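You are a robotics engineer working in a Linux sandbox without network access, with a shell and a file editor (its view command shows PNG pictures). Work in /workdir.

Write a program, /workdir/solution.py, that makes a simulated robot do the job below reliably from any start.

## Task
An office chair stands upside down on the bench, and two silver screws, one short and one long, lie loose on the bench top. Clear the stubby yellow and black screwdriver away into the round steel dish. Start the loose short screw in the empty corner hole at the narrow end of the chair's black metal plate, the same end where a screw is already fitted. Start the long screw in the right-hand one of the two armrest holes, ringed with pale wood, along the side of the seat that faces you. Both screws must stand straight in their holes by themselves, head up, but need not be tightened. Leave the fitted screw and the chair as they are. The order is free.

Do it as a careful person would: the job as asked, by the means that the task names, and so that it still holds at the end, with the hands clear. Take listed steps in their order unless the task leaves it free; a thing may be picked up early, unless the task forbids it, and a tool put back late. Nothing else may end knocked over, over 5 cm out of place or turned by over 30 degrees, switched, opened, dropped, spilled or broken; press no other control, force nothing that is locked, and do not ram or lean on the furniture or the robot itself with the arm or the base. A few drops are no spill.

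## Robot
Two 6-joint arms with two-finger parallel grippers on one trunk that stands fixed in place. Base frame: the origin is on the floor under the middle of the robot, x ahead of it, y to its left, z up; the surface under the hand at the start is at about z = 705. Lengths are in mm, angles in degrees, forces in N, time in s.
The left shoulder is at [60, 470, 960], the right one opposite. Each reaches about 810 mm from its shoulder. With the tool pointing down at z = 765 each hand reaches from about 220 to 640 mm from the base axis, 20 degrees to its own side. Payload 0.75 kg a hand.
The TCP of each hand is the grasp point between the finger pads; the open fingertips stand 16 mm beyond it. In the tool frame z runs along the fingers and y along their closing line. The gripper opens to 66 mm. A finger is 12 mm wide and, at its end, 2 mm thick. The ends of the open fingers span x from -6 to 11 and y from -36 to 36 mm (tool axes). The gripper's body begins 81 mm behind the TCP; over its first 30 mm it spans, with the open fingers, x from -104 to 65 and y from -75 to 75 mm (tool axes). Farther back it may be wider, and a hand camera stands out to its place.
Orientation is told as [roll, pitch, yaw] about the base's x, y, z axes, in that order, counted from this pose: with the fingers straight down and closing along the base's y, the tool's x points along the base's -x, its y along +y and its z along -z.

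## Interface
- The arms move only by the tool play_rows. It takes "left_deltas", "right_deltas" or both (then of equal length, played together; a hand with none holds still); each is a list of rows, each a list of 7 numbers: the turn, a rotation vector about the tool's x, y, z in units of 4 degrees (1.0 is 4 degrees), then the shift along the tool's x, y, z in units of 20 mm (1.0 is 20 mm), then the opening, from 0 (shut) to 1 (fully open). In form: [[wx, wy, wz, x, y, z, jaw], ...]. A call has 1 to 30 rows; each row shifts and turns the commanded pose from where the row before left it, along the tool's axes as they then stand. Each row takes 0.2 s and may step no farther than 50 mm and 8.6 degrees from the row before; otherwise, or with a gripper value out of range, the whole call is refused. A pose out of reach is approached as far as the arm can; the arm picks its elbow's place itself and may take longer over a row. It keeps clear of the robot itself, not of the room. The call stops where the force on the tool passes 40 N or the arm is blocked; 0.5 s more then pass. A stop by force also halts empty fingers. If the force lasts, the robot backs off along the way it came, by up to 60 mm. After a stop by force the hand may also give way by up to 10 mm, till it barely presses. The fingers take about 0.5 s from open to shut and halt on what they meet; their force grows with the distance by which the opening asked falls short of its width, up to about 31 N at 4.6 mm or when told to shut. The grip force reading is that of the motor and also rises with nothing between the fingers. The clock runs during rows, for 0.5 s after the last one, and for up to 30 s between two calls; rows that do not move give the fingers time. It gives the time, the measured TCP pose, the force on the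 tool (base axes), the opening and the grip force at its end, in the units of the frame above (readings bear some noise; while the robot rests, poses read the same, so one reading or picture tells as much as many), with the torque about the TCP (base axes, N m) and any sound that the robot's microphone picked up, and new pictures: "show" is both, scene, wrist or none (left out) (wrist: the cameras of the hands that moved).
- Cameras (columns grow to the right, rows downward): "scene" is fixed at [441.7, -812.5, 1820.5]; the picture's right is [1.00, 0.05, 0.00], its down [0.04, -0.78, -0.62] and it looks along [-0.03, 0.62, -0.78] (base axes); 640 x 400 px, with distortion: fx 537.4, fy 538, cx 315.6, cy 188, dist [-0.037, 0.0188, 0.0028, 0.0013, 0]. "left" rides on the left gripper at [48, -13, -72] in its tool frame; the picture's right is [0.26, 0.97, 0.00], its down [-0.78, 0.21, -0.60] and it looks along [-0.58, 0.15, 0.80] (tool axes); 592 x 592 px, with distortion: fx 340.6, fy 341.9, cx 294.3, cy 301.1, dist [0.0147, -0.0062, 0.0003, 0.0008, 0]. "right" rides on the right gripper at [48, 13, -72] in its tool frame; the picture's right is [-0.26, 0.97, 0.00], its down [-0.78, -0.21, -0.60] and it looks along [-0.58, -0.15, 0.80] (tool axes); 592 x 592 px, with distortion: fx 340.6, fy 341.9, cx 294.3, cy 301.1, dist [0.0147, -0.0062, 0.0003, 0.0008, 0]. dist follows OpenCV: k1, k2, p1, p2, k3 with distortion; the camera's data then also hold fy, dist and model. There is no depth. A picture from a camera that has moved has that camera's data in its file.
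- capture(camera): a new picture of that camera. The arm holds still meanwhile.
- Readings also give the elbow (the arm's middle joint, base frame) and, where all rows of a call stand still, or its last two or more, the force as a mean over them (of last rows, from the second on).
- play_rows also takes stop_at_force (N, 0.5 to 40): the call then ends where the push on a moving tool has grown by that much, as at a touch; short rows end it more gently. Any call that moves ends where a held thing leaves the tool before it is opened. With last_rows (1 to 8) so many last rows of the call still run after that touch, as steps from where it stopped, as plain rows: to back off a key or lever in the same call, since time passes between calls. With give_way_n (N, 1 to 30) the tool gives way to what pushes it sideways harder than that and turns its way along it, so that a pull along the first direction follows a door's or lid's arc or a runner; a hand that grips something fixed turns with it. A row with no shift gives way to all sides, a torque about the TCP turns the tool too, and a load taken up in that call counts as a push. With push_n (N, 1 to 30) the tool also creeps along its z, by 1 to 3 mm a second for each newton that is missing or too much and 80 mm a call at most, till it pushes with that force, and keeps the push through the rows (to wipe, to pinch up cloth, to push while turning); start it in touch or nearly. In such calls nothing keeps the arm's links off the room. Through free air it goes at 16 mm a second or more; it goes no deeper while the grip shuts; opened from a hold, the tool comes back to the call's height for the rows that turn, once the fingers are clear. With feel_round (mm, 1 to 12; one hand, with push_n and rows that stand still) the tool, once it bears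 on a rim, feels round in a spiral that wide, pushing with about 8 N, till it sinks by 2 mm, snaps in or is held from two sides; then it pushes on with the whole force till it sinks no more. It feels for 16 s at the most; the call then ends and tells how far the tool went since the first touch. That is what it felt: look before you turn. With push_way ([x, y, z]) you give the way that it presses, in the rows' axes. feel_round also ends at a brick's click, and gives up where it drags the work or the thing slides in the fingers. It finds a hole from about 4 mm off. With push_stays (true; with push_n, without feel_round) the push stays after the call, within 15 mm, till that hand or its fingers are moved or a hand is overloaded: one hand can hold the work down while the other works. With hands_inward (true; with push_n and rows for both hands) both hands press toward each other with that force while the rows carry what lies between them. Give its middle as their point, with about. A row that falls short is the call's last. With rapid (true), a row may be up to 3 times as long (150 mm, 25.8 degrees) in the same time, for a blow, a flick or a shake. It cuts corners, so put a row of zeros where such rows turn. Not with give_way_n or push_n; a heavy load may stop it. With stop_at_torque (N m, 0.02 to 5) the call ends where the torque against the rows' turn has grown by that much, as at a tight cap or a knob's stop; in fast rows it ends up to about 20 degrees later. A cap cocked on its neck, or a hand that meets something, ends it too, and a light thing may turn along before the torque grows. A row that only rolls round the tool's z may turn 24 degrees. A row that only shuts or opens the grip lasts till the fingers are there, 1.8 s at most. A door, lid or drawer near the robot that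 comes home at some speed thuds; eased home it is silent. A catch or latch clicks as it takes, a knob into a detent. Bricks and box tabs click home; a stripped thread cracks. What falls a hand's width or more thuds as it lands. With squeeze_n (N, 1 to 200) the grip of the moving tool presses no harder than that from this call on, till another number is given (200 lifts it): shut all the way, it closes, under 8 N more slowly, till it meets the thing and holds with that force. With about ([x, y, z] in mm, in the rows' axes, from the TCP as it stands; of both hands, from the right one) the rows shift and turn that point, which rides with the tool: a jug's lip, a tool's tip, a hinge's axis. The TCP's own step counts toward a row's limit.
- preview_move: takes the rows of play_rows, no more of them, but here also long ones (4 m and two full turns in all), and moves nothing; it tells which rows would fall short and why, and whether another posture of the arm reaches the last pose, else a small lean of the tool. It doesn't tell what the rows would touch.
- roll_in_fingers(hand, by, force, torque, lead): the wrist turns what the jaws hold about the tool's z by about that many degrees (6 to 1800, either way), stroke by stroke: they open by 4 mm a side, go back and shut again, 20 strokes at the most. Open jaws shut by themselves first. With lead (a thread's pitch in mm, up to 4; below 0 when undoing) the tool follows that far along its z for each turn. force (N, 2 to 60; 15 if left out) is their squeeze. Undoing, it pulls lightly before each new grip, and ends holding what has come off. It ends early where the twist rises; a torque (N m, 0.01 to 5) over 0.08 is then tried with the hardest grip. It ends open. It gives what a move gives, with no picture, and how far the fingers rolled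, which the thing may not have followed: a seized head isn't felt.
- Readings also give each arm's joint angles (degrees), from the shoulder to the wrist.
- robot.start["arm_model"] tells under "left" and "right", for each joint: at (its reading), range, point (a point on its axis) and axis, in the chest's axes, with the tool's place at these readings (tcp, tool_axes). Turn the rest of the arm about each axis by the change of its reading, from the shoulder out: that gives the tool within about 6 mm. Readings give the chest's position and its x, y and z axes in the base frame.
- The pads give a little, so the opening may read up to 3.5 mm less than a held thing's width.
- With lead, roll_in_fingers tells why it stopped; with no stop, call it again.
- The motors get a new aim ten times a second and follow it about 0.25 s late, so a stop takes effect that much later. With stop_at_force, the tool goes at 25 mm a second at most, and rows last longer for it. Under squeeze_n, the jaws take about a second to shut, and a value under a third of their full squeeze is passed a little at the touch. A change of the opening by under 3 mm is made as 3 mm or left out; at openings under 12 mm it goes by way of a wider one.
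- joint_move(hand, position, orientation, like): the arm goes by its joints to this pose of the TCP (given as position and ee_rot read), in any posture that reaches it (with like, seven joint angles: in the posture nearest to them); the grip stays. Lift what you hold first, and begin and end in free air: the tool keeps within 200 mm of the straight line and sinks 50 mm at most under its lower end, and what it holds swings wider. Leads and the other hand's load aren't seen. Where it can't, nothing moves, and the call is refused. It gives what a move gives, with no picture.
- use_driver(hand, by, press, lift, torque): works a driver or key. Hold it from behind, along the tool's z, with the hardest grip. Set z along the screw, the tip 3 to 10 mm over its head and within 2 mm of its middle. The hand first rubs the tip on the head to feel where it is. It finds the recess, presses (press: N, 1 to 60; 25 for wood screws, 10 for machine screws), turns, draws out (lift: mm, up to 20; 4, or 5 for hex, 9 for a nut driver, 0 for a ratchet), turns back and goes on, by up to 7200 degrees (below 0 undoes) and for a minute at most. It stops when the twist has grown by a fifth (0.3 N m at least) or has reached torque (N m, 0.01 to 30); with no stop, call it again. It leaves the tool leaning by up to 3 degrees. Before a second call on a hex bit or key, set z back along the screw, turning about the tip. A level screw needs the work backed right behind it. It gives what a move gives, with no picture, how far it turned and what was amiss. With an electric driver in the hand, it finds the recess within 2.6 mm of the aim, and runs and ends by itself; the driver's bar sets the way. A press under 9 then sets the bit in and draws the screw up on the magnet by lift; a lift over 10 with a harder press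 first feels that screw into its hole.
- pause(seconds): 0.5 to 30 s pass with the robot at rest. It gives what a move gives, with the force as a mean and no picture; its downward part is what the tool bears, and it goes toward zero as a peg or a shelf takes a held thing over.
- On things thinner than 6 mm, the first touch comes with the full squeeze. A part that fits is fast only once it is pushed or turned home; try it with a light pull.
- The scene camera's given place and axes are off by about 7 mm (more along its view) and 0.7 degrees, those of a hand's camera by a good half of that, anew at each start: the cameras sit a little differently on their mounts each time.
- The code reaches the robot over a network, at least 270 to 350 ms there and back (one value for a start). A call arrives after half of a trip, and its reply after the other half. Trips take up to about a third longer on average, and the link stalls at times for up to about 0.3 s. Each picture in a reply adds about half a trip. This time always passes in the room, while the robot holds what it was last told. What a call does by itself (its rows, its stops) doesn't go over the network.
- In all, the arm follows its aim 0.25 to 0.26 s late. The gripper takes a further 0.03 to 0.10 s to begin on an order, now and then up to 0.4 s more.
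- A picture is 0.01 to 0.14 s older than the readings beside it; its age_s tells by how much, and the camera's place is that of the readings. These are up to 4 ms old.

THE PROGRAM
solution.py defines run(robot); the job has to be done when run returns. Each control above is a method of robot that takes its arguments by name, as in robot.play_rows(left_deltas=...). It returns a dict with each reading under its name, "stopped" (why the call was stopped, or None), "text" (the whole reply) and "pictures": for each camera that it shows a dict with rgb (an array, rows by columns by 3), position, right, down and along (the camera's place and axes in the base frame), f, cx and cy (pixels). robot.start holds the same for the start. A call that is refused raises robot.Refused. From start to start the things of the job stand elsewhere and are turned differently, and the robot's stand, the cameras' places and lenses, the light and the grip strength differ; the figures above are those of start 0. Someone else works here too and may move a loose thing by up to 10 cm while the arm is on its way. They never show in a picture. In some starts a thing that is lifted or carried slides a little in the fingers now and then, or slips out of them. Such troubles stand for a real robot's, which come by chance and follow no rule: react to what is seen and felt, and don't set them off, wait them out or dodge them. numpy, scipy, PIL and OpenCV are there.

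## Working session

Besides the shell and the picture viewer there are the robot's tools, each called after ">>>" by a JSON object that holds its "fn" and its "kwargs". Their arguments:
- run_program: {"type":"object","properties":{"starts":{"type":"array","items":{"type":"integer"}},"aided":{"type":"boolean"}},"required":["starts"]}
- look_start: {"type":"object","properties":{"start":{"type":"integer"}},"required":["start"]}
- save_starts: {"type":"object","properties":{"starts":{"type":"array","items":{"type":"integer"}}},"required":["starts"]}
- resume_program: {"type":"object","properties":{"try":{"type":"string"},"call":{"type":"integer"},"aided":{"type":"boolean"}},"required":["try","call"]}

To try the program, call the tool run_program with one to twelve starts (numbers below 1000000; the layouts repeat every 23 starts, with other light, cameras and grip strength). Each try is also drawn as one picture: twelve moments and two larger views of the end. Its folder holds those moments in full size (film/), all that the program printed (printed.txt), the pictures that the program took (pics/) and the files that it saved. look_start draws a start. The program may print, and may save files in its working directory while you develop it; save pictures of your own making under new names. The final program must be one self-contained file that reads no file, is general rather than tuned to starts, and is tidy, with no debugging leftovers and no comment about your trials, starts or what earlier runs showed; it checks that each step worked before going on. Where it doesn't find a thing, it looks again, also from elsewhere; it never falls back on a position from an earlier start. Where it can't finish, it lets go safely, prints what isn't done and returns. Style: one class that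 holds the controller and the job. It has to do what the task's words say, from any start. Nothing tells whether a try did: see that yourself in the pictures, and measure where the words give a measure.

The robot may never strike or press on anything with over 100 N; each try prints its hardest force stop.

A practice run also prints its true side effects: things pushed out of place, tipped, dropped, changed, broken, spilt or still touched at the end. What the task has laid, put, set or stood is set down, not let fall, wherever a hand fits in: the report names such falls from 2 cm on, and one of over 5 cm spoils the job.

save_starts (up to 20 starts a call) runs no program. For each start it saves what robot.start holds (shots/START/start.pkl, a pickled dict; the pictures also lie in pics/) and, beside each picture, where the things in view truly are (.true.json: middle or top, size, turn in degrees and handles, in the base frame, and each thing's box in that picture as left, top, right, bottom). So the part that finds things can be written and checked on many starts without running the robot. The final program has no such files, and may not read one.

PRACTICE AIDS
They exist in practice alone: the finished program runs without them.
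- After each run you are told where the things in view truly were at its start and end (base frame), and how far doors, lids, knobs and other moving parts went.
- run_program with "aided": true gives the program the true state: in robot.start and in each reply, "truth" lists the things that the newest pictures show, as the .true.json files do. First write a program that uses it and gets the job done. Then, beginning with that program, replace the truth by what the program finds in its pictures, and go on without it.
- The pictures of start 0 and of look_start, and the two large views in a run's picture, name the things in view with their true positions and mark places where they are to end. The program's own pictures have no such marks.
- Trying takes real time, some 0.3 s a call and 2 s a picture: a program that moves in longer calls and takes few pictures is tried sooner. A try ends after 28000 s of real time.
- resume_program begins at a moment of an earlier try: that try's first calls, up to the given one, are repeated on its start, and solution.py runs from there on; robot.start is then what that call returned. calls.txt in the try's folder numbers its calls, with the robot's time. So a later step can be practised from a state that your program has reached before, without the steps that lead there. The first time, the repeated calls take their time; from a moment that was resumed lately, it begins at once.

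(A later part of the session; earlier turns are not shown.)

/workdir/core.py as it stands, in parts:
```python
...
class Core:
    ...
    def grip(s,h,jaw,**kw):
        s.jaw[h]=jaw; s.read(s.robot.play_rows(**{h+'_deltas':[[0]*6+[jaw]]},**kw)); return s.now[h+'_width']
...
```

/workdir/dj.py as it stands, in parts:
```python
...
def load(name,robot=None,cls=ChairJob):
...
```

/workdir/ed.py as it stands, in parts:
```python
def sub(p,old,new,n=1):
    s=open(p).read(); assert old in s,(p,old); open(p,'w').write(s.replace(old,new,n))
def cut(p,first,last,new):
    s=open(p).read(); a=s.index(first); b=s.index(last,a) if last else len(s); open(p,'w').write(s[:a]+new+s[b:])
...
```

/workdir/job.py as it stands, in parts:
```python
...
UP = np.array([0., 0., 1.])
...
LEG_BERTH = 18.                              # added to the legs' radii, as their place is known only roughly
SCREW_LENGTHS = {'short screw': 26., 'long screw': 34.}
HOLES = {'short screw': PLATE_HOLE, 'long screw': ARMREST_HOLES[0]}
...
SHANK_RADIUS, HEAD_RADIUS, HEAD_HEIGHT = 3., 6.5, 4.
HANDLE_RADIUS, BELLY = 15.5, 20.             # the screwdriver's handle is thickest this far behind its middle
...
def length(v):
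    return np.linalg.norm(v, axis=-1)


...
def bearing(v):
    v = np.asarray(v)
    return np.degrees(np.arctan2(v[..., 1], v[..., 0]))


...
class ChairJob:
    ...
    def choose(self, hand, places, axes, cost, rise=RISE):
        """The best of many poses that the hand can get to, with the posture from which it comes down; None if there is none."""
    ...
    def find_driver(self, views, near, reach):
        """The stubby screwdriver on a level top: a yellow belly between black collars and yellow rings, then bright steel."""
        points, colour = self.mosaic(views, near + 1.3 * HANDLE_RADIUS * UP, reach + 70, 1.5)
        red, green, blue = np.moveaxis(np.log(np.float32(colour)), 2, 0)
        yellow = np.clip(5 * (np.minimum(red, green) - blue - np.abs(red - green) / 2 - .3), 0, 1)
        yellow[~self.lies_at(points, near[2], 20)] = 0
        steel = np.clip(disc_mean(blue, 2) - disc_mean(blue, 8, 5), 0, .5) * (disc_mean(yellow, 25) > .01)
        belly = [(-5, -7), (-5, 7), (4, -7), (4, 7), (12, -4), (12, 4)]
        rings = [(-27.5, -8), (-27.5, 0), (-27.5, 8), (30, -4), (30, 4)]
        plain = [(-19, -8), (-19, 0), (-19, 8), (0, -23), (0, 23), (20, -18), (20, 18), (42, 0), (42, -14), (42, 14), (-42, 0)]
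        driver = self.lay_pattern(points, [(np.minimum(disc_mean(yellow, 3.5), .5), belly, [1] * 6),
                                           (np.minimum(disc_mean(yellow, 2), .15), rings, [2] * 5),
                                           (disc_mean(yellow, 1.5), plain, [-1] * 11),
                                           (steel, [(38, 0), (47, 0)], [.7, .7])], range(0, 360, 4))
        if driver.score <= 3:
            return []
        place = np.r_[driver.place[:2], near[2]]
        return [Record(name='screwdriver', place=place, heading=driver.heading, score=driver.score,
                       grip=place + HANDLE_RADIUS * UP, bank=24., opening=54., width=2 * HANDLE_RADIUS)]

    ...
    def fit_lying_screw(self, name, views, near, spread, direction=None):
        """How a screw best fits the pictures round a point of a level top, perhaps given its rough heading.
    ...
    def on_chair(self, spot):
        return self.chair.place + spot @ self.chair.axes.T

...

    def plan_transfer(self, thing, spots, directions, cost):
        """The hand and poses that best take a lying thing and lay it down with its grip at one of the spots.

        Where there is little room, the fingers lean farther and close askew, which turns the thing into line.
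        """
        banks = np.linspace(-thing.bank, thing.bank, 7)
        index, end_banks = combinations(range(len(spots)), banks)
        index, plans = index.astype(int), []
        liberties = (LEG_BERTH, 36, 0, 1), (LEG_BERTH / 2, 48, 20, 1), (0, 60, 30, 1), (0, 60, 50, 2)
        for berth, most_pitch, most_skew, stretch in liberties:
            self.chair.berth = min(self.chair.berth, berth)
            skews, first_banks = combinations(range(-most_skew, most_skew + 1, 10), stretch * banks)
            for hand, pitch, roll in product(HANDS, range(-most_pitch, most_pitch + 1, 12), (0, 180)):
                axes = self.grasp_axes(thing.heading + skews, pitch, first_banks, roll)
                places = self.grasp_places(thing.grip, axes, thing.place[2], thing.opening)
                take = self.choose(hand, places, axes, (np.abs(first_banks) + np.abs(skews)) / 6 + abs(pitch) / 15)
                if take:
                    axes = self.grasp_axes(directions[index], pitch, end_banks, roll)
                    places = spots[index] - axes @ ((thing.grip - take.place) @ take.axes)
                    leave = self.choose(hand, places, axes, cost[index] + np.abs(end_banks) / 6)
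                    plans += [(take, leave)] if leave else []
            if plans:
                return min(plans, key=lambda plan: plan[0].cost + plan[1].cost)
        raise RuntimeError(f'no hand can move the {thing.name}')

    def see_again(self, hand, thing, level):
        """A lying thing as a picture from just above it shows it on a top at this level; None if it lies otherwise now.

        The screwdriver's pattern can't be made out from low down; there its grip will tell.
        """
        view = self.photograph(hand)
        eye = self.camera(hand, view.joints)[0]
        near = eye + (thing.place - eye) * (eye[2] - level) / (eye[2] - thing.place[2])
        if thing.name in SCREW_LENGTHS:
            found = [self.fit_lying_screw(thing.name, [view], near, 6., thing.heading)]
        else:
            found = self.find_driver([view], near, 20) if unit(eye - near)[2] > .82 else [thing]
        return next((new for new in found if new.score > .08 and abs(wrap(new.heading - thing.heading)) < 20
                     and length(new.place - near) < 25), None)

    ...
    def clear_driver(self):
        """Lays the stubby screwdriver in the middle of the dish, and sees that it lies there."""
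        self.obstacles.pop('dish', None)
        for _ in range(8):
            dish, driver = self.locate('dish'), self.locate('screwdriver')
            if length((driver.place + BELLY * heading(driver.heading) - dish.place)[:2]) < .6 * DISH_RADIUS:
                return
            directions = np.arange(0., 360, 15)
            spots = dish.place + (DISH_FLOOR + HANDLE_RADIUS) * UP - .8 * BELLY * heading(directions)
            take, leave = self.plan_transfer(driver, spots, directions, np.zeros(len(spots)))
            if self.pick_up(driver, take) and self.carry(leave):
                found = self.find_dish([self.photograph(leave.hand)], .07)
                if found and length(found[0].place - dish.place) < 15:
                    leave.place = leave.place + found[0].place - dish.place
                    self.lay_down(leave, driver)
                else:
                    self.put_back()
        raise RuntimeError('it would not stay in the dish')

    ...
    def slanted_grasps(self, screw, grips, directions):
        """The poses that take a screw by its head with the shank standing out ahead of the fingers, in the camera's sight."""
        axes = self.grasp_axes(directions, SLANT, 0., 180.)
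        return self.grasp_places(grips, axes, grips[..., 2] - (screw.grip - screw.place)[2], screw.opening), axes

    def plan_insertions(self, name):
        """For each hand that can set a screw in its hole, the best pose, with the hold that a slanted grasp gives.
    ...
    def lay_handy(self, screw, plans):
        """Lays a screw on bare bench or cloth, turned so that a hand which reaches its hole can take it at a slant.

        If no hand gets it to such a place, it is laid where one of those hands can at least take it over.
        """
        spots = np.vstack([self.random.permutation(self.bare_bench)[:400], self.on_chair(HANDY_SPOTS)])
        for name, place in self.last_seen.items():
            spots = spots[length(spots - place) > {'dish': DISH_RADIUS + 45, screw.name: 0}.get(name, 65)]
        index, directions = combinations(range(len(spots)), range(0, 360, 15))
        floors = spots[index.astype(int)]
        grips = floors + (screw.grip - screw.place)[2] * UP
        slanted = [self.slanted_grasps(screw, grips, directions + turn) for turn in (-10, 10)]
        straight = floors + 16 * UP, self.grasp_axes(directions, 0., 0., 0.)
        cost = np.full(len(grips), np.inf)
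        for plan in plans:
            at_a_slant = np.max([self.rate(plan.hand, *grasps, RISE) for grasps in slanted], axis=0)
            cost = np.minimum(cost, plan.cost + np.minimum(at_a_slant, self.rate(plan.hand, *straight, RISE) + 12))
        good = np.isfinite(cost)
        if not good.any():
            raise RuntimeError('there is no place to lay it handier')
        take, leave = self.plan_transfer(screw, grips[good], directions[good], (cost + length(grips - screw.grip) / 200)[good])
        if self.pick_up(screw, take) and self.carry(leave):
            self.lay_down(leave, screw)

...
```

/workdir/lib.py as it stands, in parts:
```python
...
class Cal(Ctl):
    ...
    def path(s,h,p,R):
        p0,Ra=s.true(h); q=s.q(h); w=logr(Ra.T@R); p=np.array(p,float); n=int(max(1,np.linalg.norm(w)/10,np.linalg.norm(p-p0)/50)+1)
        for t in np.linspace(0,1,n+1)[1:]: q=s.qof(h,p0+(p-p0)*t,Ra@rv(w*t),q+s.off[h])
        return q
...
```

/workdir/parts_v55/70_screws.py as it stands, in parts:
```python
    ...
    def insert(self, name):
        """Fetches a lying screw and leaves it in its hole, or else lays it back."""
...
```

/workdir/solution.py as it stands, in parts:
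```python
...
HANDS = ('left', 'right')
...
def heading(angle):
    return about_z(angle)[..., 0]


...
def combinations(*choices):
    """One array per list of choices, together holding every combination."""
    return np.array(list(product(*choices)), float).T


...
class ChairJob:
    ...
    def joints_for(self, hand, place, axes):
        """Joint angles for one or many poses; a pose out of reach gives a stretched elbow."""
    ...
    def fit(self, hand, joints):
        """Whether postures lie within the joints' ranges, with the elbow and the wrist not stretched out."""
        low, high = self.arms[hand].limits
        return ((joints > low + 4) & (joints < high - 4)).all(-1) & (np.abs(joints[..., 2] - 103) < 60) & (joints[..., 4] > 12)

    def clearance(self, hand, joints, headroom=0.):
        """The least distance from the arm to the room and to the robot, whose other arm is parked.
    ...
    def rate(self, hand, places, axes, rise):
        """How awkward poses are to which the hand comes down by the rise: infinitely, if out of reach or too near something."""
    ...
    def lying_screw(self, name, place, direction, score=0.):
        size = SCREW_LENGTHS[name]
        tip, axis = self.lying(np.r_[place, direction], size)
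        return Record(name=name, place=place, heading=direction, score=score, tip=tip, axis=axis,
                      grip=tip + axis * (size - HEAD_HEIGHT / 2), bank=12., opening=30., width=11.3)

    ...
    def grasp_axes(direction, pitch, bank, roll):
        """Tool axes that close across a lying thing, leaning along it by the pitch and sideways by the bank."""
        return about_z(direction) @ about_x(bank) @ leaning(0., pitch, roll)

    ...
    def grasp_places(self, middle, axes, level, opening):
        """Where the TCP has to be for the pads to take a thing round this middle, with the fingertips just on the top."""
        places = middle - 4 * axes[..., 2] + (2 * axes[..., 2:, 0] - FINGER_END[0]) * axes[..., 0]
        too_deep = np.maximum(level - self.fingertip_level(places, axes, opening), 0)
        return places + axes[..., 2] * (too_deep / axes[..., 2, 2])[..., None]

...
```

```bash
cd /workdir && ls runs/067_start212 | head; cat runs/067_start212/printed.txt | tail; wc -l runs/067_start212/calls.txt; head -5 runs/067_start212/calls.txt | cut -c1-300; ls runs/067_start212/pics | wc -l; ls runs/064_start97/*.pkl | head -20; echo; cat dj.py; echo ------; cat t102.py; echo -----; cat t117.py; echo ----; cat full.py; cat ed.py; cat mk.sh
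```

```text
calls.txt
film
film.png
pics
printed.txt
solution.py
The short screw is not started: no hand can move the short screw.
2539 runs/067_start212/calls.txt
1 3.3 s play_rows
2 6.7 s play_rows
3 10.8 s play_rows
4 14.2 s play_rows
5 17.0 s play_rows
558
runs/064_start97/at_c103.pkl
runs/064_start97/at_c228.pkl
runs/064_start97/at_c37.pkl
runs/064_start97/at_c436.pkl
runs/064_start97/at_c471.pkl
runs/064_start97/at_c572.pkl
runs/064_start97/at_c623.pkl
runs/064_start97/at_c664.pkl
runs/064_start97/at_c688.pkl
runs/064_start97/at_c792.pkl
runs/064_start97/at_c929.pkl
runs/064_start97/at_c955.pkl
runs/064_start97/at_c959.pkl
runs/064_start97/at_c969.pkl
runs/064_start97/at_c976.pkl
runs/064_start97/at_c977.pkl
runs/064_start97/state.pkl

import sys,pickle,time,os
from job import *
import job
np.set_printoptions(suppress=True,linewidth=200,precision=2)
class Fake:
    def __init__(s,start): s.start=start
def pack(v):
    d=dict(v.__dict__); d.pop('shade',None); d.pop('warmth',None); d.pop('steel',None)
    if 'jpg' not in d: v.jpg=d['jpg']=cv2.imencode('.jpg',v.rgb,[cv2.IMWRITE_JPEG_QUALITY,98,cv2.IMWRITE_JPEG_SAMPLING_FACTOR,cv2.IMWRITE_JPEG_SAMPLING_FACTOR_444])[1]
    d.pop('rgb',None); return Record(**d)
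def unpack(v):
    if not hasattr(v,'rgb'): v.rgb=cv2.imdecode(v.jpg,1)
    if not hasattr(v,'shade'): v.shade=np.log(cv2.GaussianBlur(np.float32(v.rgb[..., 0]), (0, 0), .6) + 25)
    if not hasattr(v,'steel'): v.steel=np.log(np.maximum(cv2.GaussianBlur(np.float32(v.rgb), (0, 0), .6) @ STEELY, 0) + 25)
    if not hasattr(v,'warmth'): v.warmth=np.log(cv2.GaussianBlur(np.float32(v.rgb), (0, 0), .9) + 12) @ np.float32([2.5, .4, -2.5])
    return v
class Lazy(list):
    def __getitem__(s,i):
        r=list.__getitem__(s,i); return [unpack(Record(**v.__dict__)) for v in r] if isinstance(i,slice) else unpack(Record(**r.__dict__))
def dump(j,name='state.pkl'):
    d={k:v for k,v in j.__dict__.items() if k not in ('robot','sift') and not callable(v)}
    d['views']=[pack(v) for v in d['views']]; d['reply']={k:v for k,v in d['reply'].items() if k!='pictures'}
    d['all']=[pack(v) for v in list.__iter__(d.get('all',[]))] if name.endswith('state.pkl') else []
    if not name.endswith('state.pkl'): d['steps']=[]
    pickle.dump(d,open(name,'wb'))
def load(name,robot=None,cls=ChairJob):
    j=cls.__new__(cls); j.__dict__.update(pickle.load(open(name,'rb'))); j.sift=cv2.SIFT_create(1200, contrastThreshold=.015); j.robot=robot
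    j.views=[unpack(v) for v in j.views]; j.all=Lazy(getattr(j,'all',[]))
    if not isinstance(getattr(j,'obstacles',None),dict): j.obstacles={}
    for h in getattr(j,'holes',{}).values():
        if not hasattr(h,'stood'): h.stood=None
    if not hasattr(j,'misses'): j.misses=np.zeros((0,3))
    for a in j.arms.values():
        if not hasattr(a,'setbacks'): a.setbacks=np.zeros((0,6))
    if getattr(j,'bare_bench',None) is None and hasattr(j,'last_seen'):
        vs=j.views; j.views=vs[:16]; j.bare_bench=j.find_bare_bench(j.last_seen['long screw']); j.views=vs
    if robot is not None:
        j.take_readings(robot.start)
        for a in j.arms.values(): a.command=a.joints+[0,-.9,0,0,0,0]
    return j
def draw(j,view,tip,axis,parts,half=40,z=5,centre=None):
    sight=unit(tip+12*axis-j.camera(view.hand,view.joints)[0]); ac=unit(np.cross(axis,sight)); bk=np.cross(ac,axis)*np.sign(axis@sight)
    al,r,an=parts.reshape(-1,3).T[...,None]; P=tip+al*axis+r*(np.cos(np.radians(an))*ac+np.sin(np.radians(an))*bk)
    return mark(j,view,P,tip+14*axis if centre is None else centre,half,z)
def mark(j,view,P,centre,half=40,z=5,text=''):
    u=j.pixels(view,P); c=np.round(j.pixels(view,centre)).astype(int)-half
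    M=np.array([[z,0,-c[0]*z],[0,z,-c[1]*z]],float); im=cv2.warpAffine(view.rgb[...,::-1],M,(int(2*half*z),int(2*half*z)),flags=cv2.INTER_CUBIC)
    for p in (u-c)*z: cv2.circle(im,tuple(np.round(p).astype(int)),1,(0,0,255),-1)
    cv2.putText(im,text,(3,14),0,.5,(0,255,0))
    return im
def view_of(j,path,width=66):
    import json
    d=json.load(open(path[:-4]+'.json')); hand='left' if 'left' in os.path.basename(path) else 'right'; arm=j.arms[hand]
    R=rotation(rotation_vector(np.c_[d['right'],d['down'],d['along']]))@arm.camera_axes.T; p=np.array(d['position'])-R@arm.camera_place
    d['rgb']=cv2.imread(path)[...,::-1].copy(); v=j.view_from(hand,d); v.joints=j.joints_for(hand,p,R); v.width=width
    return v
import contextlib,traceback,functools
def short(x):
    if isinstance(x,Record):
        if hasattr(x,'rgb'): return '<view %s %s>'%(x.hand,getattr(x,'n',''))
        return '{'+' '.join('%s=%s'%(k,short(v)) for k,v in x.__dict__.items() if k not in ('axes','thing','hold','bank','opening','width','eye','across','rods'))+'}'
    if isinstance(x,(list,tuple)): return '['+', '.join(short(v) for v in x[:4])+(',..' if len(x)>4 else '')+']'
    if isinstance(x,np.ndarray): return np.array2string(x,precision=2 if np.abs(x).max(initial=0)<2 else 1,separator=',').replace(' ','') if x.ndim==1 and x.size<8 else '<arr>'
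    if isinstance(x,(float,np.floating)): return '%.2f'%x
    return str(x)
TRACE='survey find locate locate_hole plan_transfer pick_up carry lay_down put_back clear_driver plan_insertions lay_handy take_screw hover aim_at creep sink find_tip set_in leave_standing straddle see_again inspect start_screw come_down find_hole sight_head set_jaws calibrate find_dish take_out insert seat'.split()
class Dev(ChairJob):
    depth=0
    def __init__(s,robot):
        s.all=Lazy(); s.calls=0; s.steps=[]; super().__init__(robot)
    def take_readings(s,reply):
        super().take_readings(reply); s.calls+=1
        if reply.get('stopped'): print('  '*s.depth+'!!STOP',reply['stopped'],flush=True)
    def view_from(s,hand,picture):
        v=super().view_from(hand,picture); v.n=len(s.all); v.errors=s.arms[hand].errors; v.truth=s.reply.get('truth'); v.call=s.calls-1; s.all.append(pack(v)); return v
    def travel(s,hand,goal):
        r=super().travel(hand,goal)
        if not r: print('  '*s.depth+'!!travel failed',hand,short(goal),short(s.joints(hand)),flush=True)
        return r
    point=np.zeros(3)
    def nudge(s,hand,offset,point=np.zeros(3),*a):
        s.point=point; s.busy=True; r=super().nudge(hand,offset,point,*a); s.busy=False; s.steps.append((s.calls-1,hand,offset,s.pose(hand),s.where(hand,point),s.arms[hand].command-s.arms[hand].joints)); return r
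    def play(s,hand,rows,**o):
        r=super().play(hand,rows,**o)
        if len(rows)==1 and not o: s.steps.append((s.calls-1,hand,None,s.pose(hand),s.where(hand,s.point),None))
        return r
    def mark(s,name):
        dump(s,'at_%s.pkl'%name); print('MARK',name,'call',s.calls-1,flush=True)
def traced(name):
    f=getattr(ChairJob,name)
    def g(s,*a,**k):
        d=s.depth; s.depth+=1; t=time.time(); big=name in('locate','locate_hole','pick_up','set_in','inspect','lay_handy','clear_driver','start_screw','take_out')
        if big: print('  '*d+'>%s %s @%d'%(name,short(a[0]) if a and isinstance(a[0],str) else '',s.calls-1),flush=True)
        try: r=f(s,*a,**k)
        finally: s.depth=d
        args={'find':a[:2],'find_hole':a[1:2],'fit_upright_screw':a[1:2],'come_down':a[1:2],'sink':a[1:2],'aim_at':a[2:3],'steer_over':a[1:2],'set_jaws':a[1:2]}.get(name,())
        print('  '*d+'%s%s = %s @%d %.0fs'%(name,short(args) if args else '',short(r),s.calls-1,time.time()-t),flush=True); return r
    return g
for n in TRACE:
    if hasattr(ChairJob,n): setattr(Dev,n,traced(n))
def dev_run(robot,body,state=None):
    t=time.time()
    with contextlib.redirect_stdout(open('log.txt','w')):
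        j=load(state,robot,Dev) if state else Dev(robot)
        if state: j.calls-=1; j.depth=0
        try: body(j)
        except Exception: traceback.print_exc(file=sys.stdout)
        sys.stdout.flush()
    print('%.0f s'%(time.time()-t)); dump(j)

def truth(j,names=('short screw','long screw')):
    for v in j.all[::-1][:1]:
        print('TRUTH',[(t['name'],t['centre'],t.get('tilt')) for t in (v.truth or []) if t['name'] in names and abs(t['centre'][2]-779)>1.5],flush=True)
_insp=Dev.inspect
def insp(s,name):
    r=_insp(s,name); truth(s,(name,)); return r
Dev.inspect=insp
_rel=Dev.let_go
def rel(s,plan,hold):
    s.cur=(plan,hold); s.mark('c%d'%(s.calls-1)); return _rel(s,plan,hold)
Dev.let_go=rel
_att=Dev.attempt
def att(s,step,*a):
    r=_att(s,step,*a); print('ATTEMPT',a,r); s.mark('c%d'%(s.calls-1)); return r
Dev.attempt=att

_si=Dev.set_in
def si(s,plan,hold):
    s.cur=(plan,hold); s.mark('c%d'%(s.calls-1)); return _si(s,plan,hold)
Dev.set_in=si
_hov=Dev.hover
def hov(s,plan,hold,spot):
    r=_hov(s,plan,hold,spot); v=s.all[-1]; p,R=s.pose(plan.hand)
    t=[t for t in v.truth or [] if t['name']==hold.name and t['centre'][2]>795]
    print('  '*s.depth+'HOLD',short(hold.tip),short(hold.axis),*[('true tilt %d c %s'%(t['tilt'],short((t['centre']-p)@R))) for t in t]); return r
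Dev.hover=hov

class Cap(Exception): pass
_play=Dev.play
def capped(s,hand,rows,**o):
    if s.calls>getattr(s,'cap',2400): raise Cap()
    return _play(s,hand,rows,**o)
Dev.play=capped

def walls_of(s,hand,hole):
    w=s.chair.heading+BORE_TURN; first=w+90*((bearing(s.arms[hand].shoulder-hole.place)-w)//90); W=heading(first+np.array([0,90]))
    back=-hole.stood.plan.axes[:,2]
    return np.r_[W[np.argsort(-W@back)],[UP]]
def stage(s,tag):
    plan,hold=s.cur; hole=s.holes[hold.name]; W=walls_of(s,plan.hand,hole); t=None
    if 'truth' in s.reply or getattr(s,'aided',0):
        s.aided=1; v=s.photograph(plan.hand); t=[(t['centre'],t['tilt']) for t in v.truth if t['name']==hold.name and t['centre'][2]>783]
    print('REL',tag,short(W@(s.where(plan.hand,hold.grip)-hole.place)),'t%d z%d'%(t[0][1],t[0][0][2]) if t else '',flush=True)
_dh=Dev.draw_head
def dh(s,hand,hold,goal,ways):
    if len(ways)==1: stage(s,'in '+hold.name[0])
    _dh(s,hand,hold,goal,ways); s.opening_next=len(ways)==2
Dev.draw_head=dh
_sj=Dev.set_jaws
def sj(s,hand,opening,*a):
    if getattr(s,'opening_next',0): s.opening_next=False; stage(s,'floor')
    return _sj(s,hand,opening,*a)
Dev.set_jaws=sj
_insp2=Dev.inspect
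def insp2(s,name):
    r=_insp2(s,name); hole=s.holes[name]; t=[t['tilt'] for t in s.all[-1].truth or [] if t['name']==name and t['centre'][2]>783]
    if r is not None: print('REL seen',short(np.degrees(walls_of(s,hole.stood.plan.hand,hole)[:2]@r)),'t%d'%t[0] if t else '',flush=True)
    return r
Dev.inspect=insp2
------
import json,glob
from dj import *
lay={}
for L,ns,r in (('A',(0,3,7,15),'063_start69'),('B',(1,8),'063_start77'),('C',(2,6,11,12,16,18,19,22),'063_start81'),('D',(9,10,13,21),'063_start79'),('E',(4,17),'063_start73'),('F',(5,14,20),'062_start5')):
    for n in ns: lay[n]=(L,r)
class Done(Exception): pass
for n in sorted(lay,key=lambda n:lay[n]):
    L,r=lay[n]; j=load(sorted(glob.glob('runs/%s/at_c3?.pkl'%r))[0]); T={}
    for a in j.arms.values(): a.setbacks=np.zeros((0,6))
    for f in glob.glob('shots/%d/pics/*.true.json'%n):
        d=json.load(open(f))
        for t in (d if isinstance(d,list) else d.get('things',d)):
            if 'centre' not in t or abs(t['centre'][2]-779)>1.5: T[t['name']]=t
    dish=np.r_[T['screw dish']['centre'][:2],705.]; d=T['stubby screwdriver']; out='%s %2d dish %s'%(L,n,dish[:2])
    j.obstacles.pop('dish',None)
    for flip in (0,180):
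        p=np.r_[d['centre'][:2],785.]; drv=Record(name='screwdriver',place=p,heading=d['yaw']+flip,grip=p+15.5*UP,bank=24.,opening=54.,width=31.)
        dirs=np.arange(0.,360,15); spots=dish+(DISH_FLOOR+HANDLE_RADIUS)*UP-.8*BELLY*heading(dirs)
        try: a,b=j.plan_transfer(drv,spots,dirs,np.zeros(len(spots))); out+=' drv %s %.1f+%.1f'%(a.hand[0],a.cost,b.cost)
        except RuntimeError: out+=' drv FAIL'
    j.note_dish(Record(place=dish))
    for name,hole in (('short screw','near left plate hole'),('long screw','near right armrest hole')):
        j.holes[name]=Record(place=np.array(T[hole]['top'])+(5+HOLES[name][2])*UP,depth=5+HOLES[name][2])
        plans=j.plan_insertions(name); s=T[name]; j.last_seen[name]=np.r_[s['centre'][:2],705.]
        screw=j.lying_screw(name,np.r_[s['centre'][:2],705.],s['yaw'])
        tk=[j.choose(p.hand,*j.slanted_grasps(screw,screw.grip[None],np.array([screw.heading])),np.zeros(1)) for p in plans]
        out+=' | %s %s take %s'%(name[0],['%s%.1f'%(p.hand[0],p.cost) for p in plans],['%.1f'%t.cost if t else '-' for t in tk])
        if not any(t and t.cost<4 for t in tk):
            def pu(screw,take): j.tk=take; return True
            def ca(leave): j.lv=leave; raise Done()
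            j.pick_up,j.carry=pu,ca
            try: j.lay_handy(screw,plans)
            except Done: out+=' handy %s %.1f -> %s %.1f'%(j.tk.hand[0],j.tk.cost,j.lv.place.round(),j.lv.cost)
            except RuntimeError: out+=' handy FAIL'
    print(out,flush=True)
-----
import sys,glob,json,cv2,numpy as np,os
# crops of the last pictures round a point
def crop(p,P,half=45,z=3):
    d=json.load(open(p[:-4]+'.json')); q=np.array(P)-d['position']; x,y,w=q@d['right'],q@d['down'],q@d['along']
    u,v=d['f']*x/w+d['cx'],d['f']*y/w+d['cy']; im=cv2.imread(p)
    if w<0 or w>300 or not(0<u<592 and 0<v<592): return None
    o=cv2.warpAffine(im,np.array([[z,0,-(u-half)*z],[0,z,-(v-half)*z]]),(2*half*z,2*half*z),flags=cv2.INTER_CUBIC); cv2.putText(o,os.path.basename(p),(3,14),0,.5,(0,255,0)); return o
ps=sorted(glob.glob('runs/%s/pics/*t.png'%sys.argv[1]),key=lambda p:int(os.path.basename(p).split('_')[0]))
ims=[c for c in (crop(p,eval(sys.argv[2]),70,2) for p in ps[-8:]) if c is not None][-4:]
cv2.imwrite('m.png',np.hstack(ims))
----
import sys; sys.path.insert(0,'/workdir')
from dj import *
def run(robot): dev_run(robot,lambda j: j.work())
def sub(p,old,new,n=1):
    s=open(p).read(); assert old in s,(p,old); open(p,'w').write(s.replace(old,new,n))
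def cut(p,first,last,new):
    s=open(p).read(); a=s.index(first); b=s.index(last,a) if last else len(s); open(p,'w').write(s[:a]+new+s[b:])
H,K,M,P,C,F,S,T=['parts/%s.py'%n for n in ('00_head','10_kin','20_motion','30_plan','40_cam','50_find','60_steps','70_screws')]
cat /workdir/parts/*.py > /workdir/job.py
```

```bash
cd /workdir && cat > t118.py <<'E'
import sys,glob,json,cv2,numpy as np,os
def crop(p,P,half=45,z=3):
    d=json.load(open(p[:-4]+'.json')); q=np.array(P)-d['position']; x,y,w=q@d['right'],q@d['down'],q@d['along']
    u,v=d['f']*x/w+d['cx'],d['f']*y/w+d['cy']
    if w<0 or w>300 or not(0<u<592 and 0<v<592): return None
    im=cv2.imread(p)
    o=cv2.warpAffine(im,np.array([[z,0,-(u-half)*z],[0,z,-(v-half)*z]]),(int(2*half*z),int(2*half*z)),flags=cv2.INTER_CUBIC); cv2.putText(o,os.path.basename(p)[:-4],(3,14),0,.5,(0,255,0)); return o
ps=sorted(glob.glob('runs/%s/pics/*t.png'%sys.argv[1]),key=lambda p:int(os.path.basename(p).split('_')[0]))
a,b=int(sys.argv[3]),int(sys.argv[4]); step=int(sys.argv[5]) if len(sys.argv)>5 else 1
ps=[p for p in ps if a<=int(os.path.basename(p).split('_')[0])<=b]
ims=[c for c in (crop(p,eval(sys.argv[2]),80,1.) for p in ps) if c is not None][::step]
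print(len(ims)); ims=ims[:60]
while len(ims)%10: ims.append(ims[0]*0)
cv2.imwrite('m.png',np.vstack([np.hstack(ims[i:i+10]) for i in range(0,len(ims),10)]))
E
ls runs/067_start212/pics | grep png | sed 's/_.*//' | sort -n | tr '\n' ' ' | cut -c1-2500; python t118.py 067_start212 "[571,-177,791]" 0 99999 3
```

```text
000 000 000 008 011 013 016 018 021 026 029 031 034 036 039 046 052 056 058 061 066 072 074 077 082 088 090 093 097 130 158 161 165 168 172 174 178 182 202 220 255 258 264 283 310 313 320 341 348 350 352 355 358 360 396 398 400 431 433 435 438 440 442 473 475 478 531 535 537 540 543 545 547 550 556 578 596 626 628 633 659 666 668 670 673 675 678 711 713 715 736 738 740 765 767 769 807 809 812 841 843 845 900 902 904 907 909 911 963 965 968 972 975 979 1002 1040 1042 1046 1072 1077 1079 1083 1108 1122 1129 1131 1134 1137 1140 1144 1167 1184 1216 1219 1223 1248 1255 1257 1259 1262 1264 1266 1299 1301 1303 1344 1346 1349 1352 1354 1358 1361 1363 1376 1378 1380 1410 1412 1414 1467 1470 1472 1489 1491 1493 1523 1525 1528 1548 1550 1552 1555 1557 1559 1592 1594 1596 1619 1621 1623 1650 1652 1654 1682 1684 1686 1718 1721 1724 1726 1728 1732 1754 1771 1776 1778 1781 1783 1786 1811 1813 1815 1862 1864 1866 1869 1871 1873 1905 1907 1909 1944 1946 1948 1980 1982 1984 2032 2034 2036 2039 2041 2044 2072 2074 2076 2101 2103 2105 2142 2144 2146 2172 2174 2176 2208 2210 2212 2244 2246 2248 2297 2299 2302 2306 2309 2313 2336 2353 2386 2388 2395 2421 2453 2455 2461 2485 2492 2494 2496 2499 2501 2503 2540 2542 2545 2586 2588 2591 2594 2596 2600 2603 2606 2608 2610 2612 2614 2617 
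59
```

View /workdir/m.png

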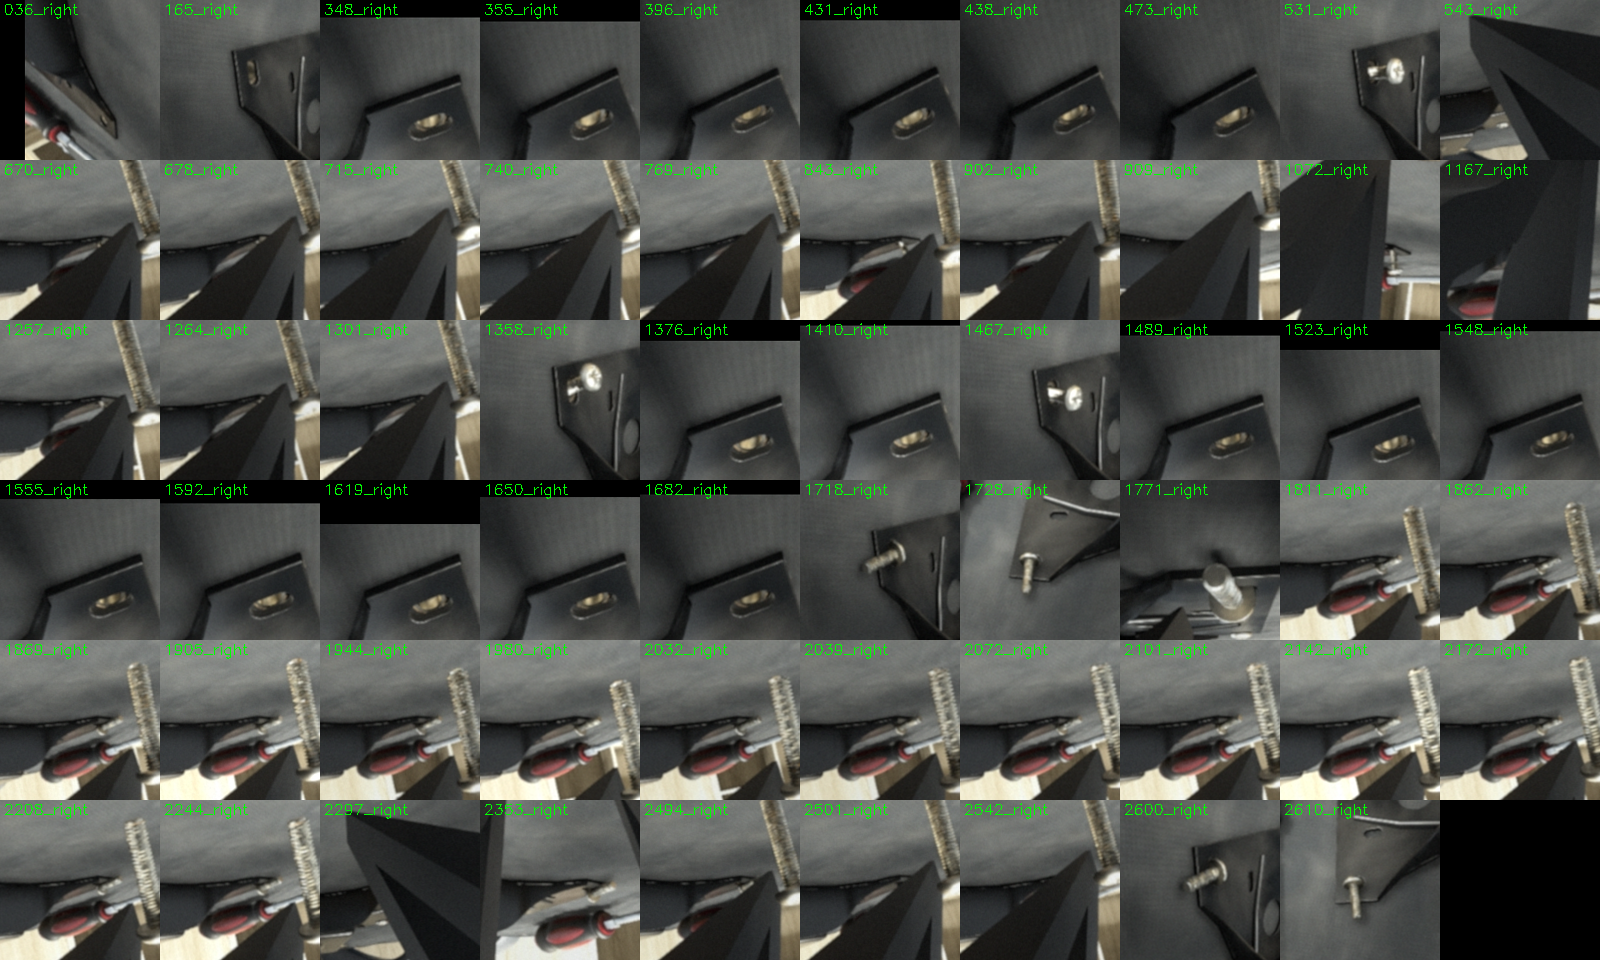

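```bash
cd /workdir && cat > t119.py <<'E'
import json,glob,time
from dj import *
j=load('runs/064_start97/at_c228.pkl')
print(j.chair.place,j.chair.heading,j.chair.berth,j.holes.keys(),j.obstacles, j.last_seen)
h=j.holes['short screw'].place; print(h)
for a in j.arms.values(): a.setbacks=np.zeros((0,6))
# all grasps, with their clearance
def scan(screw,rise,back=False):
    best={}
    for hand in HANDS:
        sk,pi,ba,ro=combinations(range(-50,51,10),range(-72,73,6),range(-60,61,6),(0,180))
        axes=j.grasp_axes(screw.heading+sk,pi,ba,ro); pl=j.grasp_places(screw.grip,axes,screw.place[2],screw.opening)
        work=j.joints_for(hand,pl,axes); ok=j.fit(hand,work)
        if not ok.any(): best[hand]='nofit'; continue
        i=np.flatnonzero(ok); c=j.clearance(hand,work[i])+8
        r=j.rate(hand,pl[i],axes[i],rise)
        k=c.argmax(); best[hand]='fit %d clear>13 %d rated %d'%(ok.sum(),(c>13).sum(),np.isfinite(r).sum())
        if np.isfinite(r).any():
            m=i[np.argmin(r+(np.abs(ba[i])+np.abs(sk[i]))/6+np.abs(pi[i])/15)]; best[hand]+=' best sk %d pi %d ba %d ro %d'%(sk[m],pi[m],ba[m],ro[m])
    return best
j.chair.berth=0
for d in range(0,360,45):
    hd=j.chair.heading+d
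    s=j.lying_screw('short screw',np.r_[h[:2],785]-8*heading(hd),hd)
    print(d,s.grip,s.opening,s.bank,scan(s,85),flush=True)
E
python t119.py; grep -n "def lying_screw" -A14 solution.py;  grep -n "def lying(" -A10 solution.py
```

```text
[ 530. -315.  785.] -49 18.0 dict_keys(['short screw']) {'dish': (array([226., -46., 741.]), 69.0)} {'dish': array([226., -46., 705.]), 'screwdriver': array([234.55, -33.07, 705.  ]), 'short screw': array([414.76,  96.42, 705.  ]), 'long screw': array([371.63,  32.73, 709.21])}
[ 580.89 -191.04  790.79]
0 [ 568.5  -176.8   791.63] 30.0 12.0 {'left': 'nofit', 'right': 'fit 4227 clear>13 477 rated 156 best sk 0 pi 42 ba 0 ro 0'}
45 [ 562.06 -189.72  791.63] 30.0 12.0 {'left': 'nofit', 'right': 'fit 4774 clear>13 511 rated 196 best sk 0 pi 48 ba -18 ro 0'}
90 [ 566.64 -203.42  791.63] 30.0 12.0 {'left': 'nofit', 'right': 'fit 4949 clear>13 475 rated 191 best sk 0 pi 6 ba -48 ro 0'}
135 [ 579.57 -209.87  791.63] 30.0 12.0 {'left': 'nofit', 'right': 'fit 4441 clear>13 332 rated 93 best sk 0 pi -30 ba -42 ro 0'}
180 [ 593.27 -205.29  791.63] 30.0 12.0 {'left': 'nofit', 'right': 'fit 4024 clear>13 269 rated 63 best sk 0 pi -42 ba 0 ro 180'}
225 [ 599.71 -192.36  791.63] 30.0 12.0 {'left': 'nofit', 'right': 'fit 4052 clear>13 299 rated 81 best sk 0 pi -48 ba 36 ro 180'}
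270 [ 595.13 -178.66  791.63] 30.0 12.0 {'left': 'nofit', 'right': 'fit 4157 clear>13 362 rated 130 best sk 0 pi -12 ba 48 ro 0'}
315 [ 582.2  -172.21  791.63] 30.0 12.0 {'left': 'nofit', 'right': 'fit 3961 clear>13 454 rated 156 best sk 0 pi 18 ba 48 ro 180'}
757:    def lying_screw(self, name, place, direction, score=0.):
758-        size = SCREW_LENGTHS[name]
759-        tip, axis = self.lying(np.r_[place, direction], size)
760-        return Record(name=name, place=place, heading=direction, score=score, tip=tip, axis=axis,
761-                      grip=tip + axis * (size - HEAD_HEIGHT / 2), bank=12., opening=30., width=11.3)
762-
763-    def fit_lying_screw(self, name, views, near, spread, direction=None):
764-        """How a screw best fits the pictures round a point of a level top, perhaps given its rough heading.
765-
766-        On the bluish bench it stands out by its colour, on the seat by its brightness. Its head tells which way round it lies.
767-        """
768-        size, on_bench = SCREW_LENGTHS[name], near[2] < self.bench + SEAT_THICKNESS / 2
769-        parts = self.outline(size, (1.5, size - 7))
770-        beyond = [self.outline(size, shank, tip=False, head=False) for shank in ((-9, -2), (size + 2, size + 9))]
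771-
751:    def lying(guesses, size):
752-        """Tips and axes of screws that lie on a level top, given the point under their middle and their heading."""
753-        slope = (HEAD_RADIUS - SHANK_RADIUS) / (size - 3)
754-        axes = unit(slope * UP - heading(guesses[..., 3]))
755-        return guesses[..., :3] + (SHANK_RADIUS + slope * size / 2) * UP - axes * size / 2, axes
756-
757-    def lying_screw(self, name, place, direction, score=0.):
758-        size = SCREW_LENGTHS[name]
759-        tip, axis = self.lying(np.r_[place, direction], size)
760-        return Record(name=name, place=place, heading=direction, score=score, tip=tip, axis=axis,
761-                      grip=tip + axis * (size - HEAD_HEIGHT / 2), bank=12., opening=30., width=11.3)
```

View /workdir/runs/067_start212/film.png

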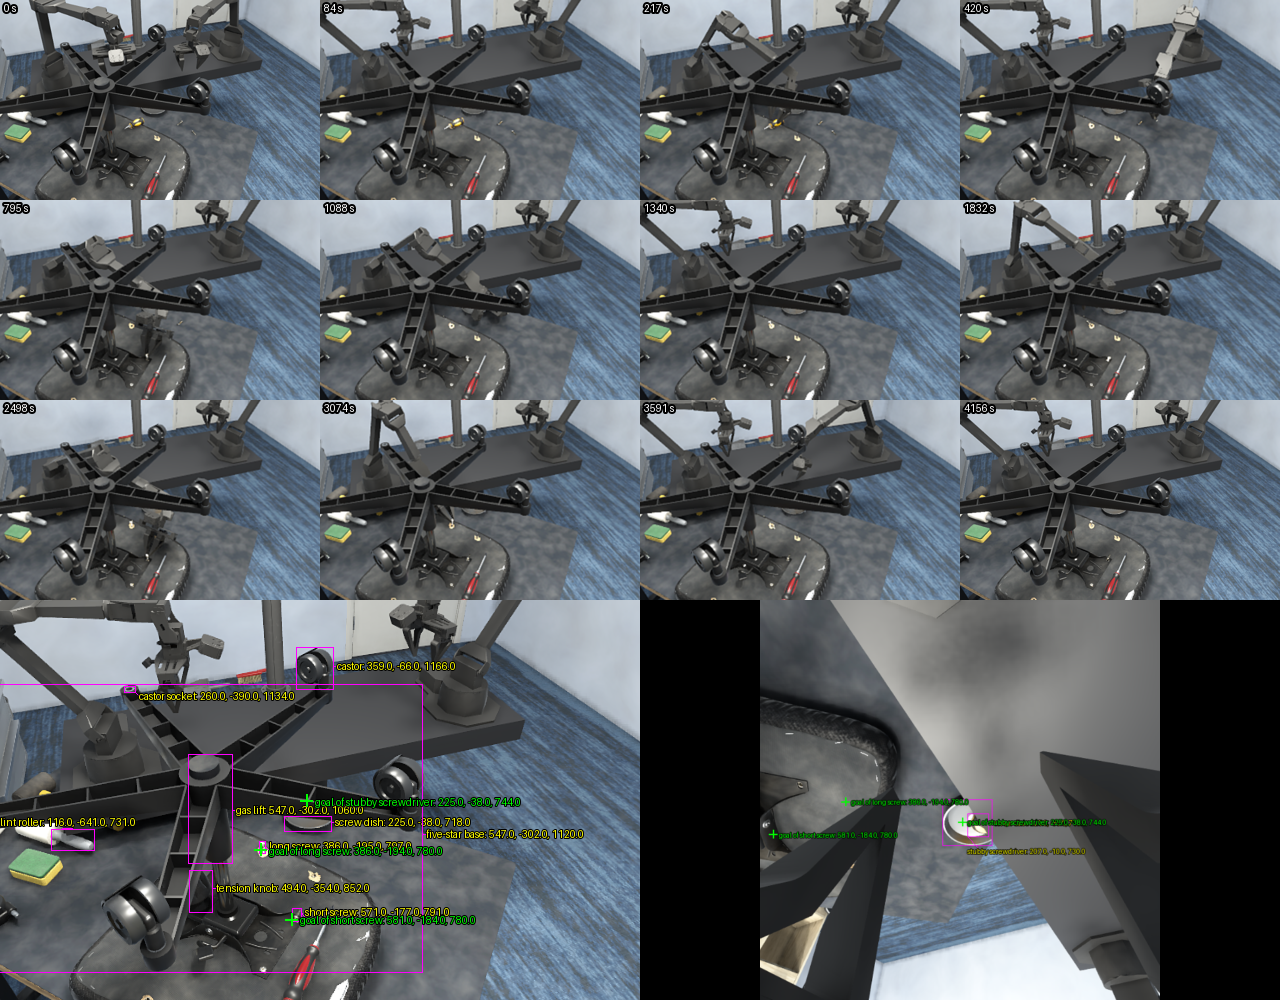

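```bash
cd /workdir && cat > e1.py <<'E'
from ed import *
sub(F,"""grip=place + HANDLE_RADIUS * UP, bank=24., opening=54., width=2 * HANDLE_RADIUS)]""",
"""grip=place + HANDLE_RADIUS * UP, bank=24., opening=54., width=2 * HANDLE_RADIUS, by_ends=False)]""")
sub(F,"""grip=tip + axis * (size - HEAD_HEIGHT / 2), bank=12., opening=30., width=11.3)
""","""grip=tip + axis * (size - HEAD_HEIGHT / 2), bank=12., opening=30., width=11.3, by_ends=False)

    @staticmethod
    def by_its_ends(screw):
        \"\"\"A lying screw as it is to be taken between its tip and its head.\"\"\"
        size = SCREW_LENGTHS[screw.name]
        changes = dict(grip=screw.tip + screw.axis * size / 2, opening=size + 18, width=size - 1.5, by_ends=True)
        return Record(**{**vars(screw), **changes})
""")
cut(S,"    def plan_transfer(","    def see_again(",'''    def plan_transfer(self, thing, spots, directions, cost):
        """The hand and poses that best take a lying thing and lay it down with its grip at one of the spots.

        Where there is little room, the fingers lean farther and close askew, which turns the thing into line;
        a screw that lies across their way is taken by its ends. Returns the thing as it is to be taken, and both poses.
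        """
        ways = [(thing, LEG_BERTH, 36, 0, 1), (thing, LEG_BERTH / 2, 48, 20, 1), (thing, 0, 60, 30, 1), (thing, 0, 60, 50, 2)]
        if thing.name in SCREW_LENGTHS:
            ways.insert(3, (self.by_its_ends(thing), 0, 60, 10, 1))
        banks = np.linspace(-thing.bank, thing.bank, 7)
        index, end_banks = combinations(range(len(spots)), banks)
        index, plans = index.astype(int), []
        for thing, berth, most_pitch, most_skew, stretch in ways:
            self.chair.berth, turn = min(self.chair.berth, berth), 90 * thing.by_ends
            skews, first_banks = combinations(range(-most_skew, most_skew + 1, 10), stretch * banks)
            for hand, pitch, roll in product(HANDS, range(-most_pitch, most_pitch + 1, 12), (0, 180)):
                axes = self.grasp_axes(thing.heading + turn + skews, pitch, first_banks, roll)
                places = self.grasp_places(thing.grip, axes, thing.place[2], thing.opening)
                take = self.choose(hand, places, axes, (np.abs(first_banks) + np.abs(skews)) / 6 + abs(pitch) / 15)
                if take:
                    axes = self.grasp_axes(directions[index] + turn, pitch, end_banks, roll)
                    places = spots[index] - axes @ ((thing.grip - take.place) @ take.axes)
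                    leave = self.choose(hand, places, axes, cost[index] + np.abs(end_banks) / 6)
                    plans += [(thing, take, leave)] if leave else []
            if plans:
                return min(plans, key=lambda plan: plan[1].cost + plan[2].cost)
        raise RuntimeError(f'no hand can move the {thing.name}')

''')
sub(S,"""            found = [self.fit_lying_screw(thing.name, [view], near, 6., thing.heading)]
""","""            screw = self.fit_lying_screw(thing.name, [view], near, 6., thing.heading)
            found = [self.by_its_ends(screw) if thing.by_ends else screw]
""")
sub(S,"take, leave = self.plan_transfer(driver,","driver, take, leave = self.plan_transfer(driver,")
sub(T,"""        take, leave = self.plan_transfer(screw, grips[good], directions[good], (cost + length(grips - screw.grip) / 200)[good])
""","""        cost += length(grips - screw.grip) / 200
        screw, take, leave = self.plan_transfer(screw, grips[good], directions[good], cost[good])
""")
E
python e1.py && sh mk.sh && awk 'length>128' job.py; cat > t120.py <<'E'
import json,glob,time,sys
from dj import *
class Done(Exception): pass
j=load(sys.argv[1]); name=sys.argv[2]
h=j.on_chair(HOLES[name]); j.holes[name]=Record(place=h,depth=5+HOLES[name][2])
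for a in j.arms.values(): a.setbacks=np.zeros((0,6))
for d in range(0,360,30):
    hd=j.chair.heading+d; t=time.time()
    screw=j.lying_screw(name,np.r_[h[:2],785]-8*heading(hd),hd); j.last_seen[name]=screw.place
    plans=j.plan_insertions(name); out='%3d '%d
    tk=[j.choose(p.hand,*j.slanted_grasps(screw,screw.grip[None],np.array([screw.heading])),np.zeros(1)) for p in plans]
    if any(t and t.cost<4 for t in tk): print(out,'direct'); continue
    def pu(screw,take): j.tk=take; j.sc=screw; return True
    def ca(leave): j.lv=leave; raise Done()
    j.pick_up,j.carry=pu,ca
    try: j.lay_handy(screw,plans)
    except Done:
        y=j.tk.axes[:,1]; out+=' handy %s ends=%d %.1f lean %.0f bank %.0f skew %.0f -> %s %.1f'%(j.tk.hand[0],j.sc.by_ends,j.tk.cost,np.degrees(np.arccos(-j.tk.axes[2,2])),np.degrees(np.arcsin(y[2])),(bearing(y)-hd)%180-90,j.lv.place.round(),j.lv.cost)
    except RuntimeError: out+=' handy FAIL'
    print(out,'%.0fs'%(time.time()-t),flush=True)
E
nproc; python t120.py runs/064_start97/at_c228.pkl 'short screw'
```

```text
2
  0  handy r ends=0 6.9 lean 48 bank 0 skew 0 -> [312.  50. 723.] 14.5 0s
 30  handy r ends=0 12.1 lean 49 bank -12 skew -20 -> [445.  22. 726.] 14.1 0s
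 60  handy r ends=0 12.7 lean 49 bank -12 skew -30 -> [ 261. -475.  726.] 14.4 0s
 90  handy r ends=1 6.4 lean 48 bank -0 skew 90 -> [400. -21. 724.] 27.7 0s
120  handy FAIL 0s
150  handy r ends=0 19.6 lean 42 bank 24 skew 50 -> [342. -26. 726.] 27.2 0s
180  handy FAIL 0s
210  handy r ends=0 13.1 lean 49 bank -12 skew -20 -> [310.  36. 726.] 26.8 0s
240  handy FAIL 0s
270  handy r ends=0 18.0 lean 52 bank -24 skew -50 -> [406. -22. 730.] 29.8 0s
300  handy r ends=0 17.6 lean 50 bank 16 skew 50 -> [444.   9. 727.] 13.6 0s
330  handy r ends=0 12.3 lean 49 bank 12 skew 20 -> [314.  52. 726.] 14.1 0s
```

>>> {"fn": "save_starts", "kwargs": {"starts": [212]}}

```text
shots/212: start.pkl, pics/000_scene.true.json, pics/000_right.true.json, pics/000_left.true.json
```

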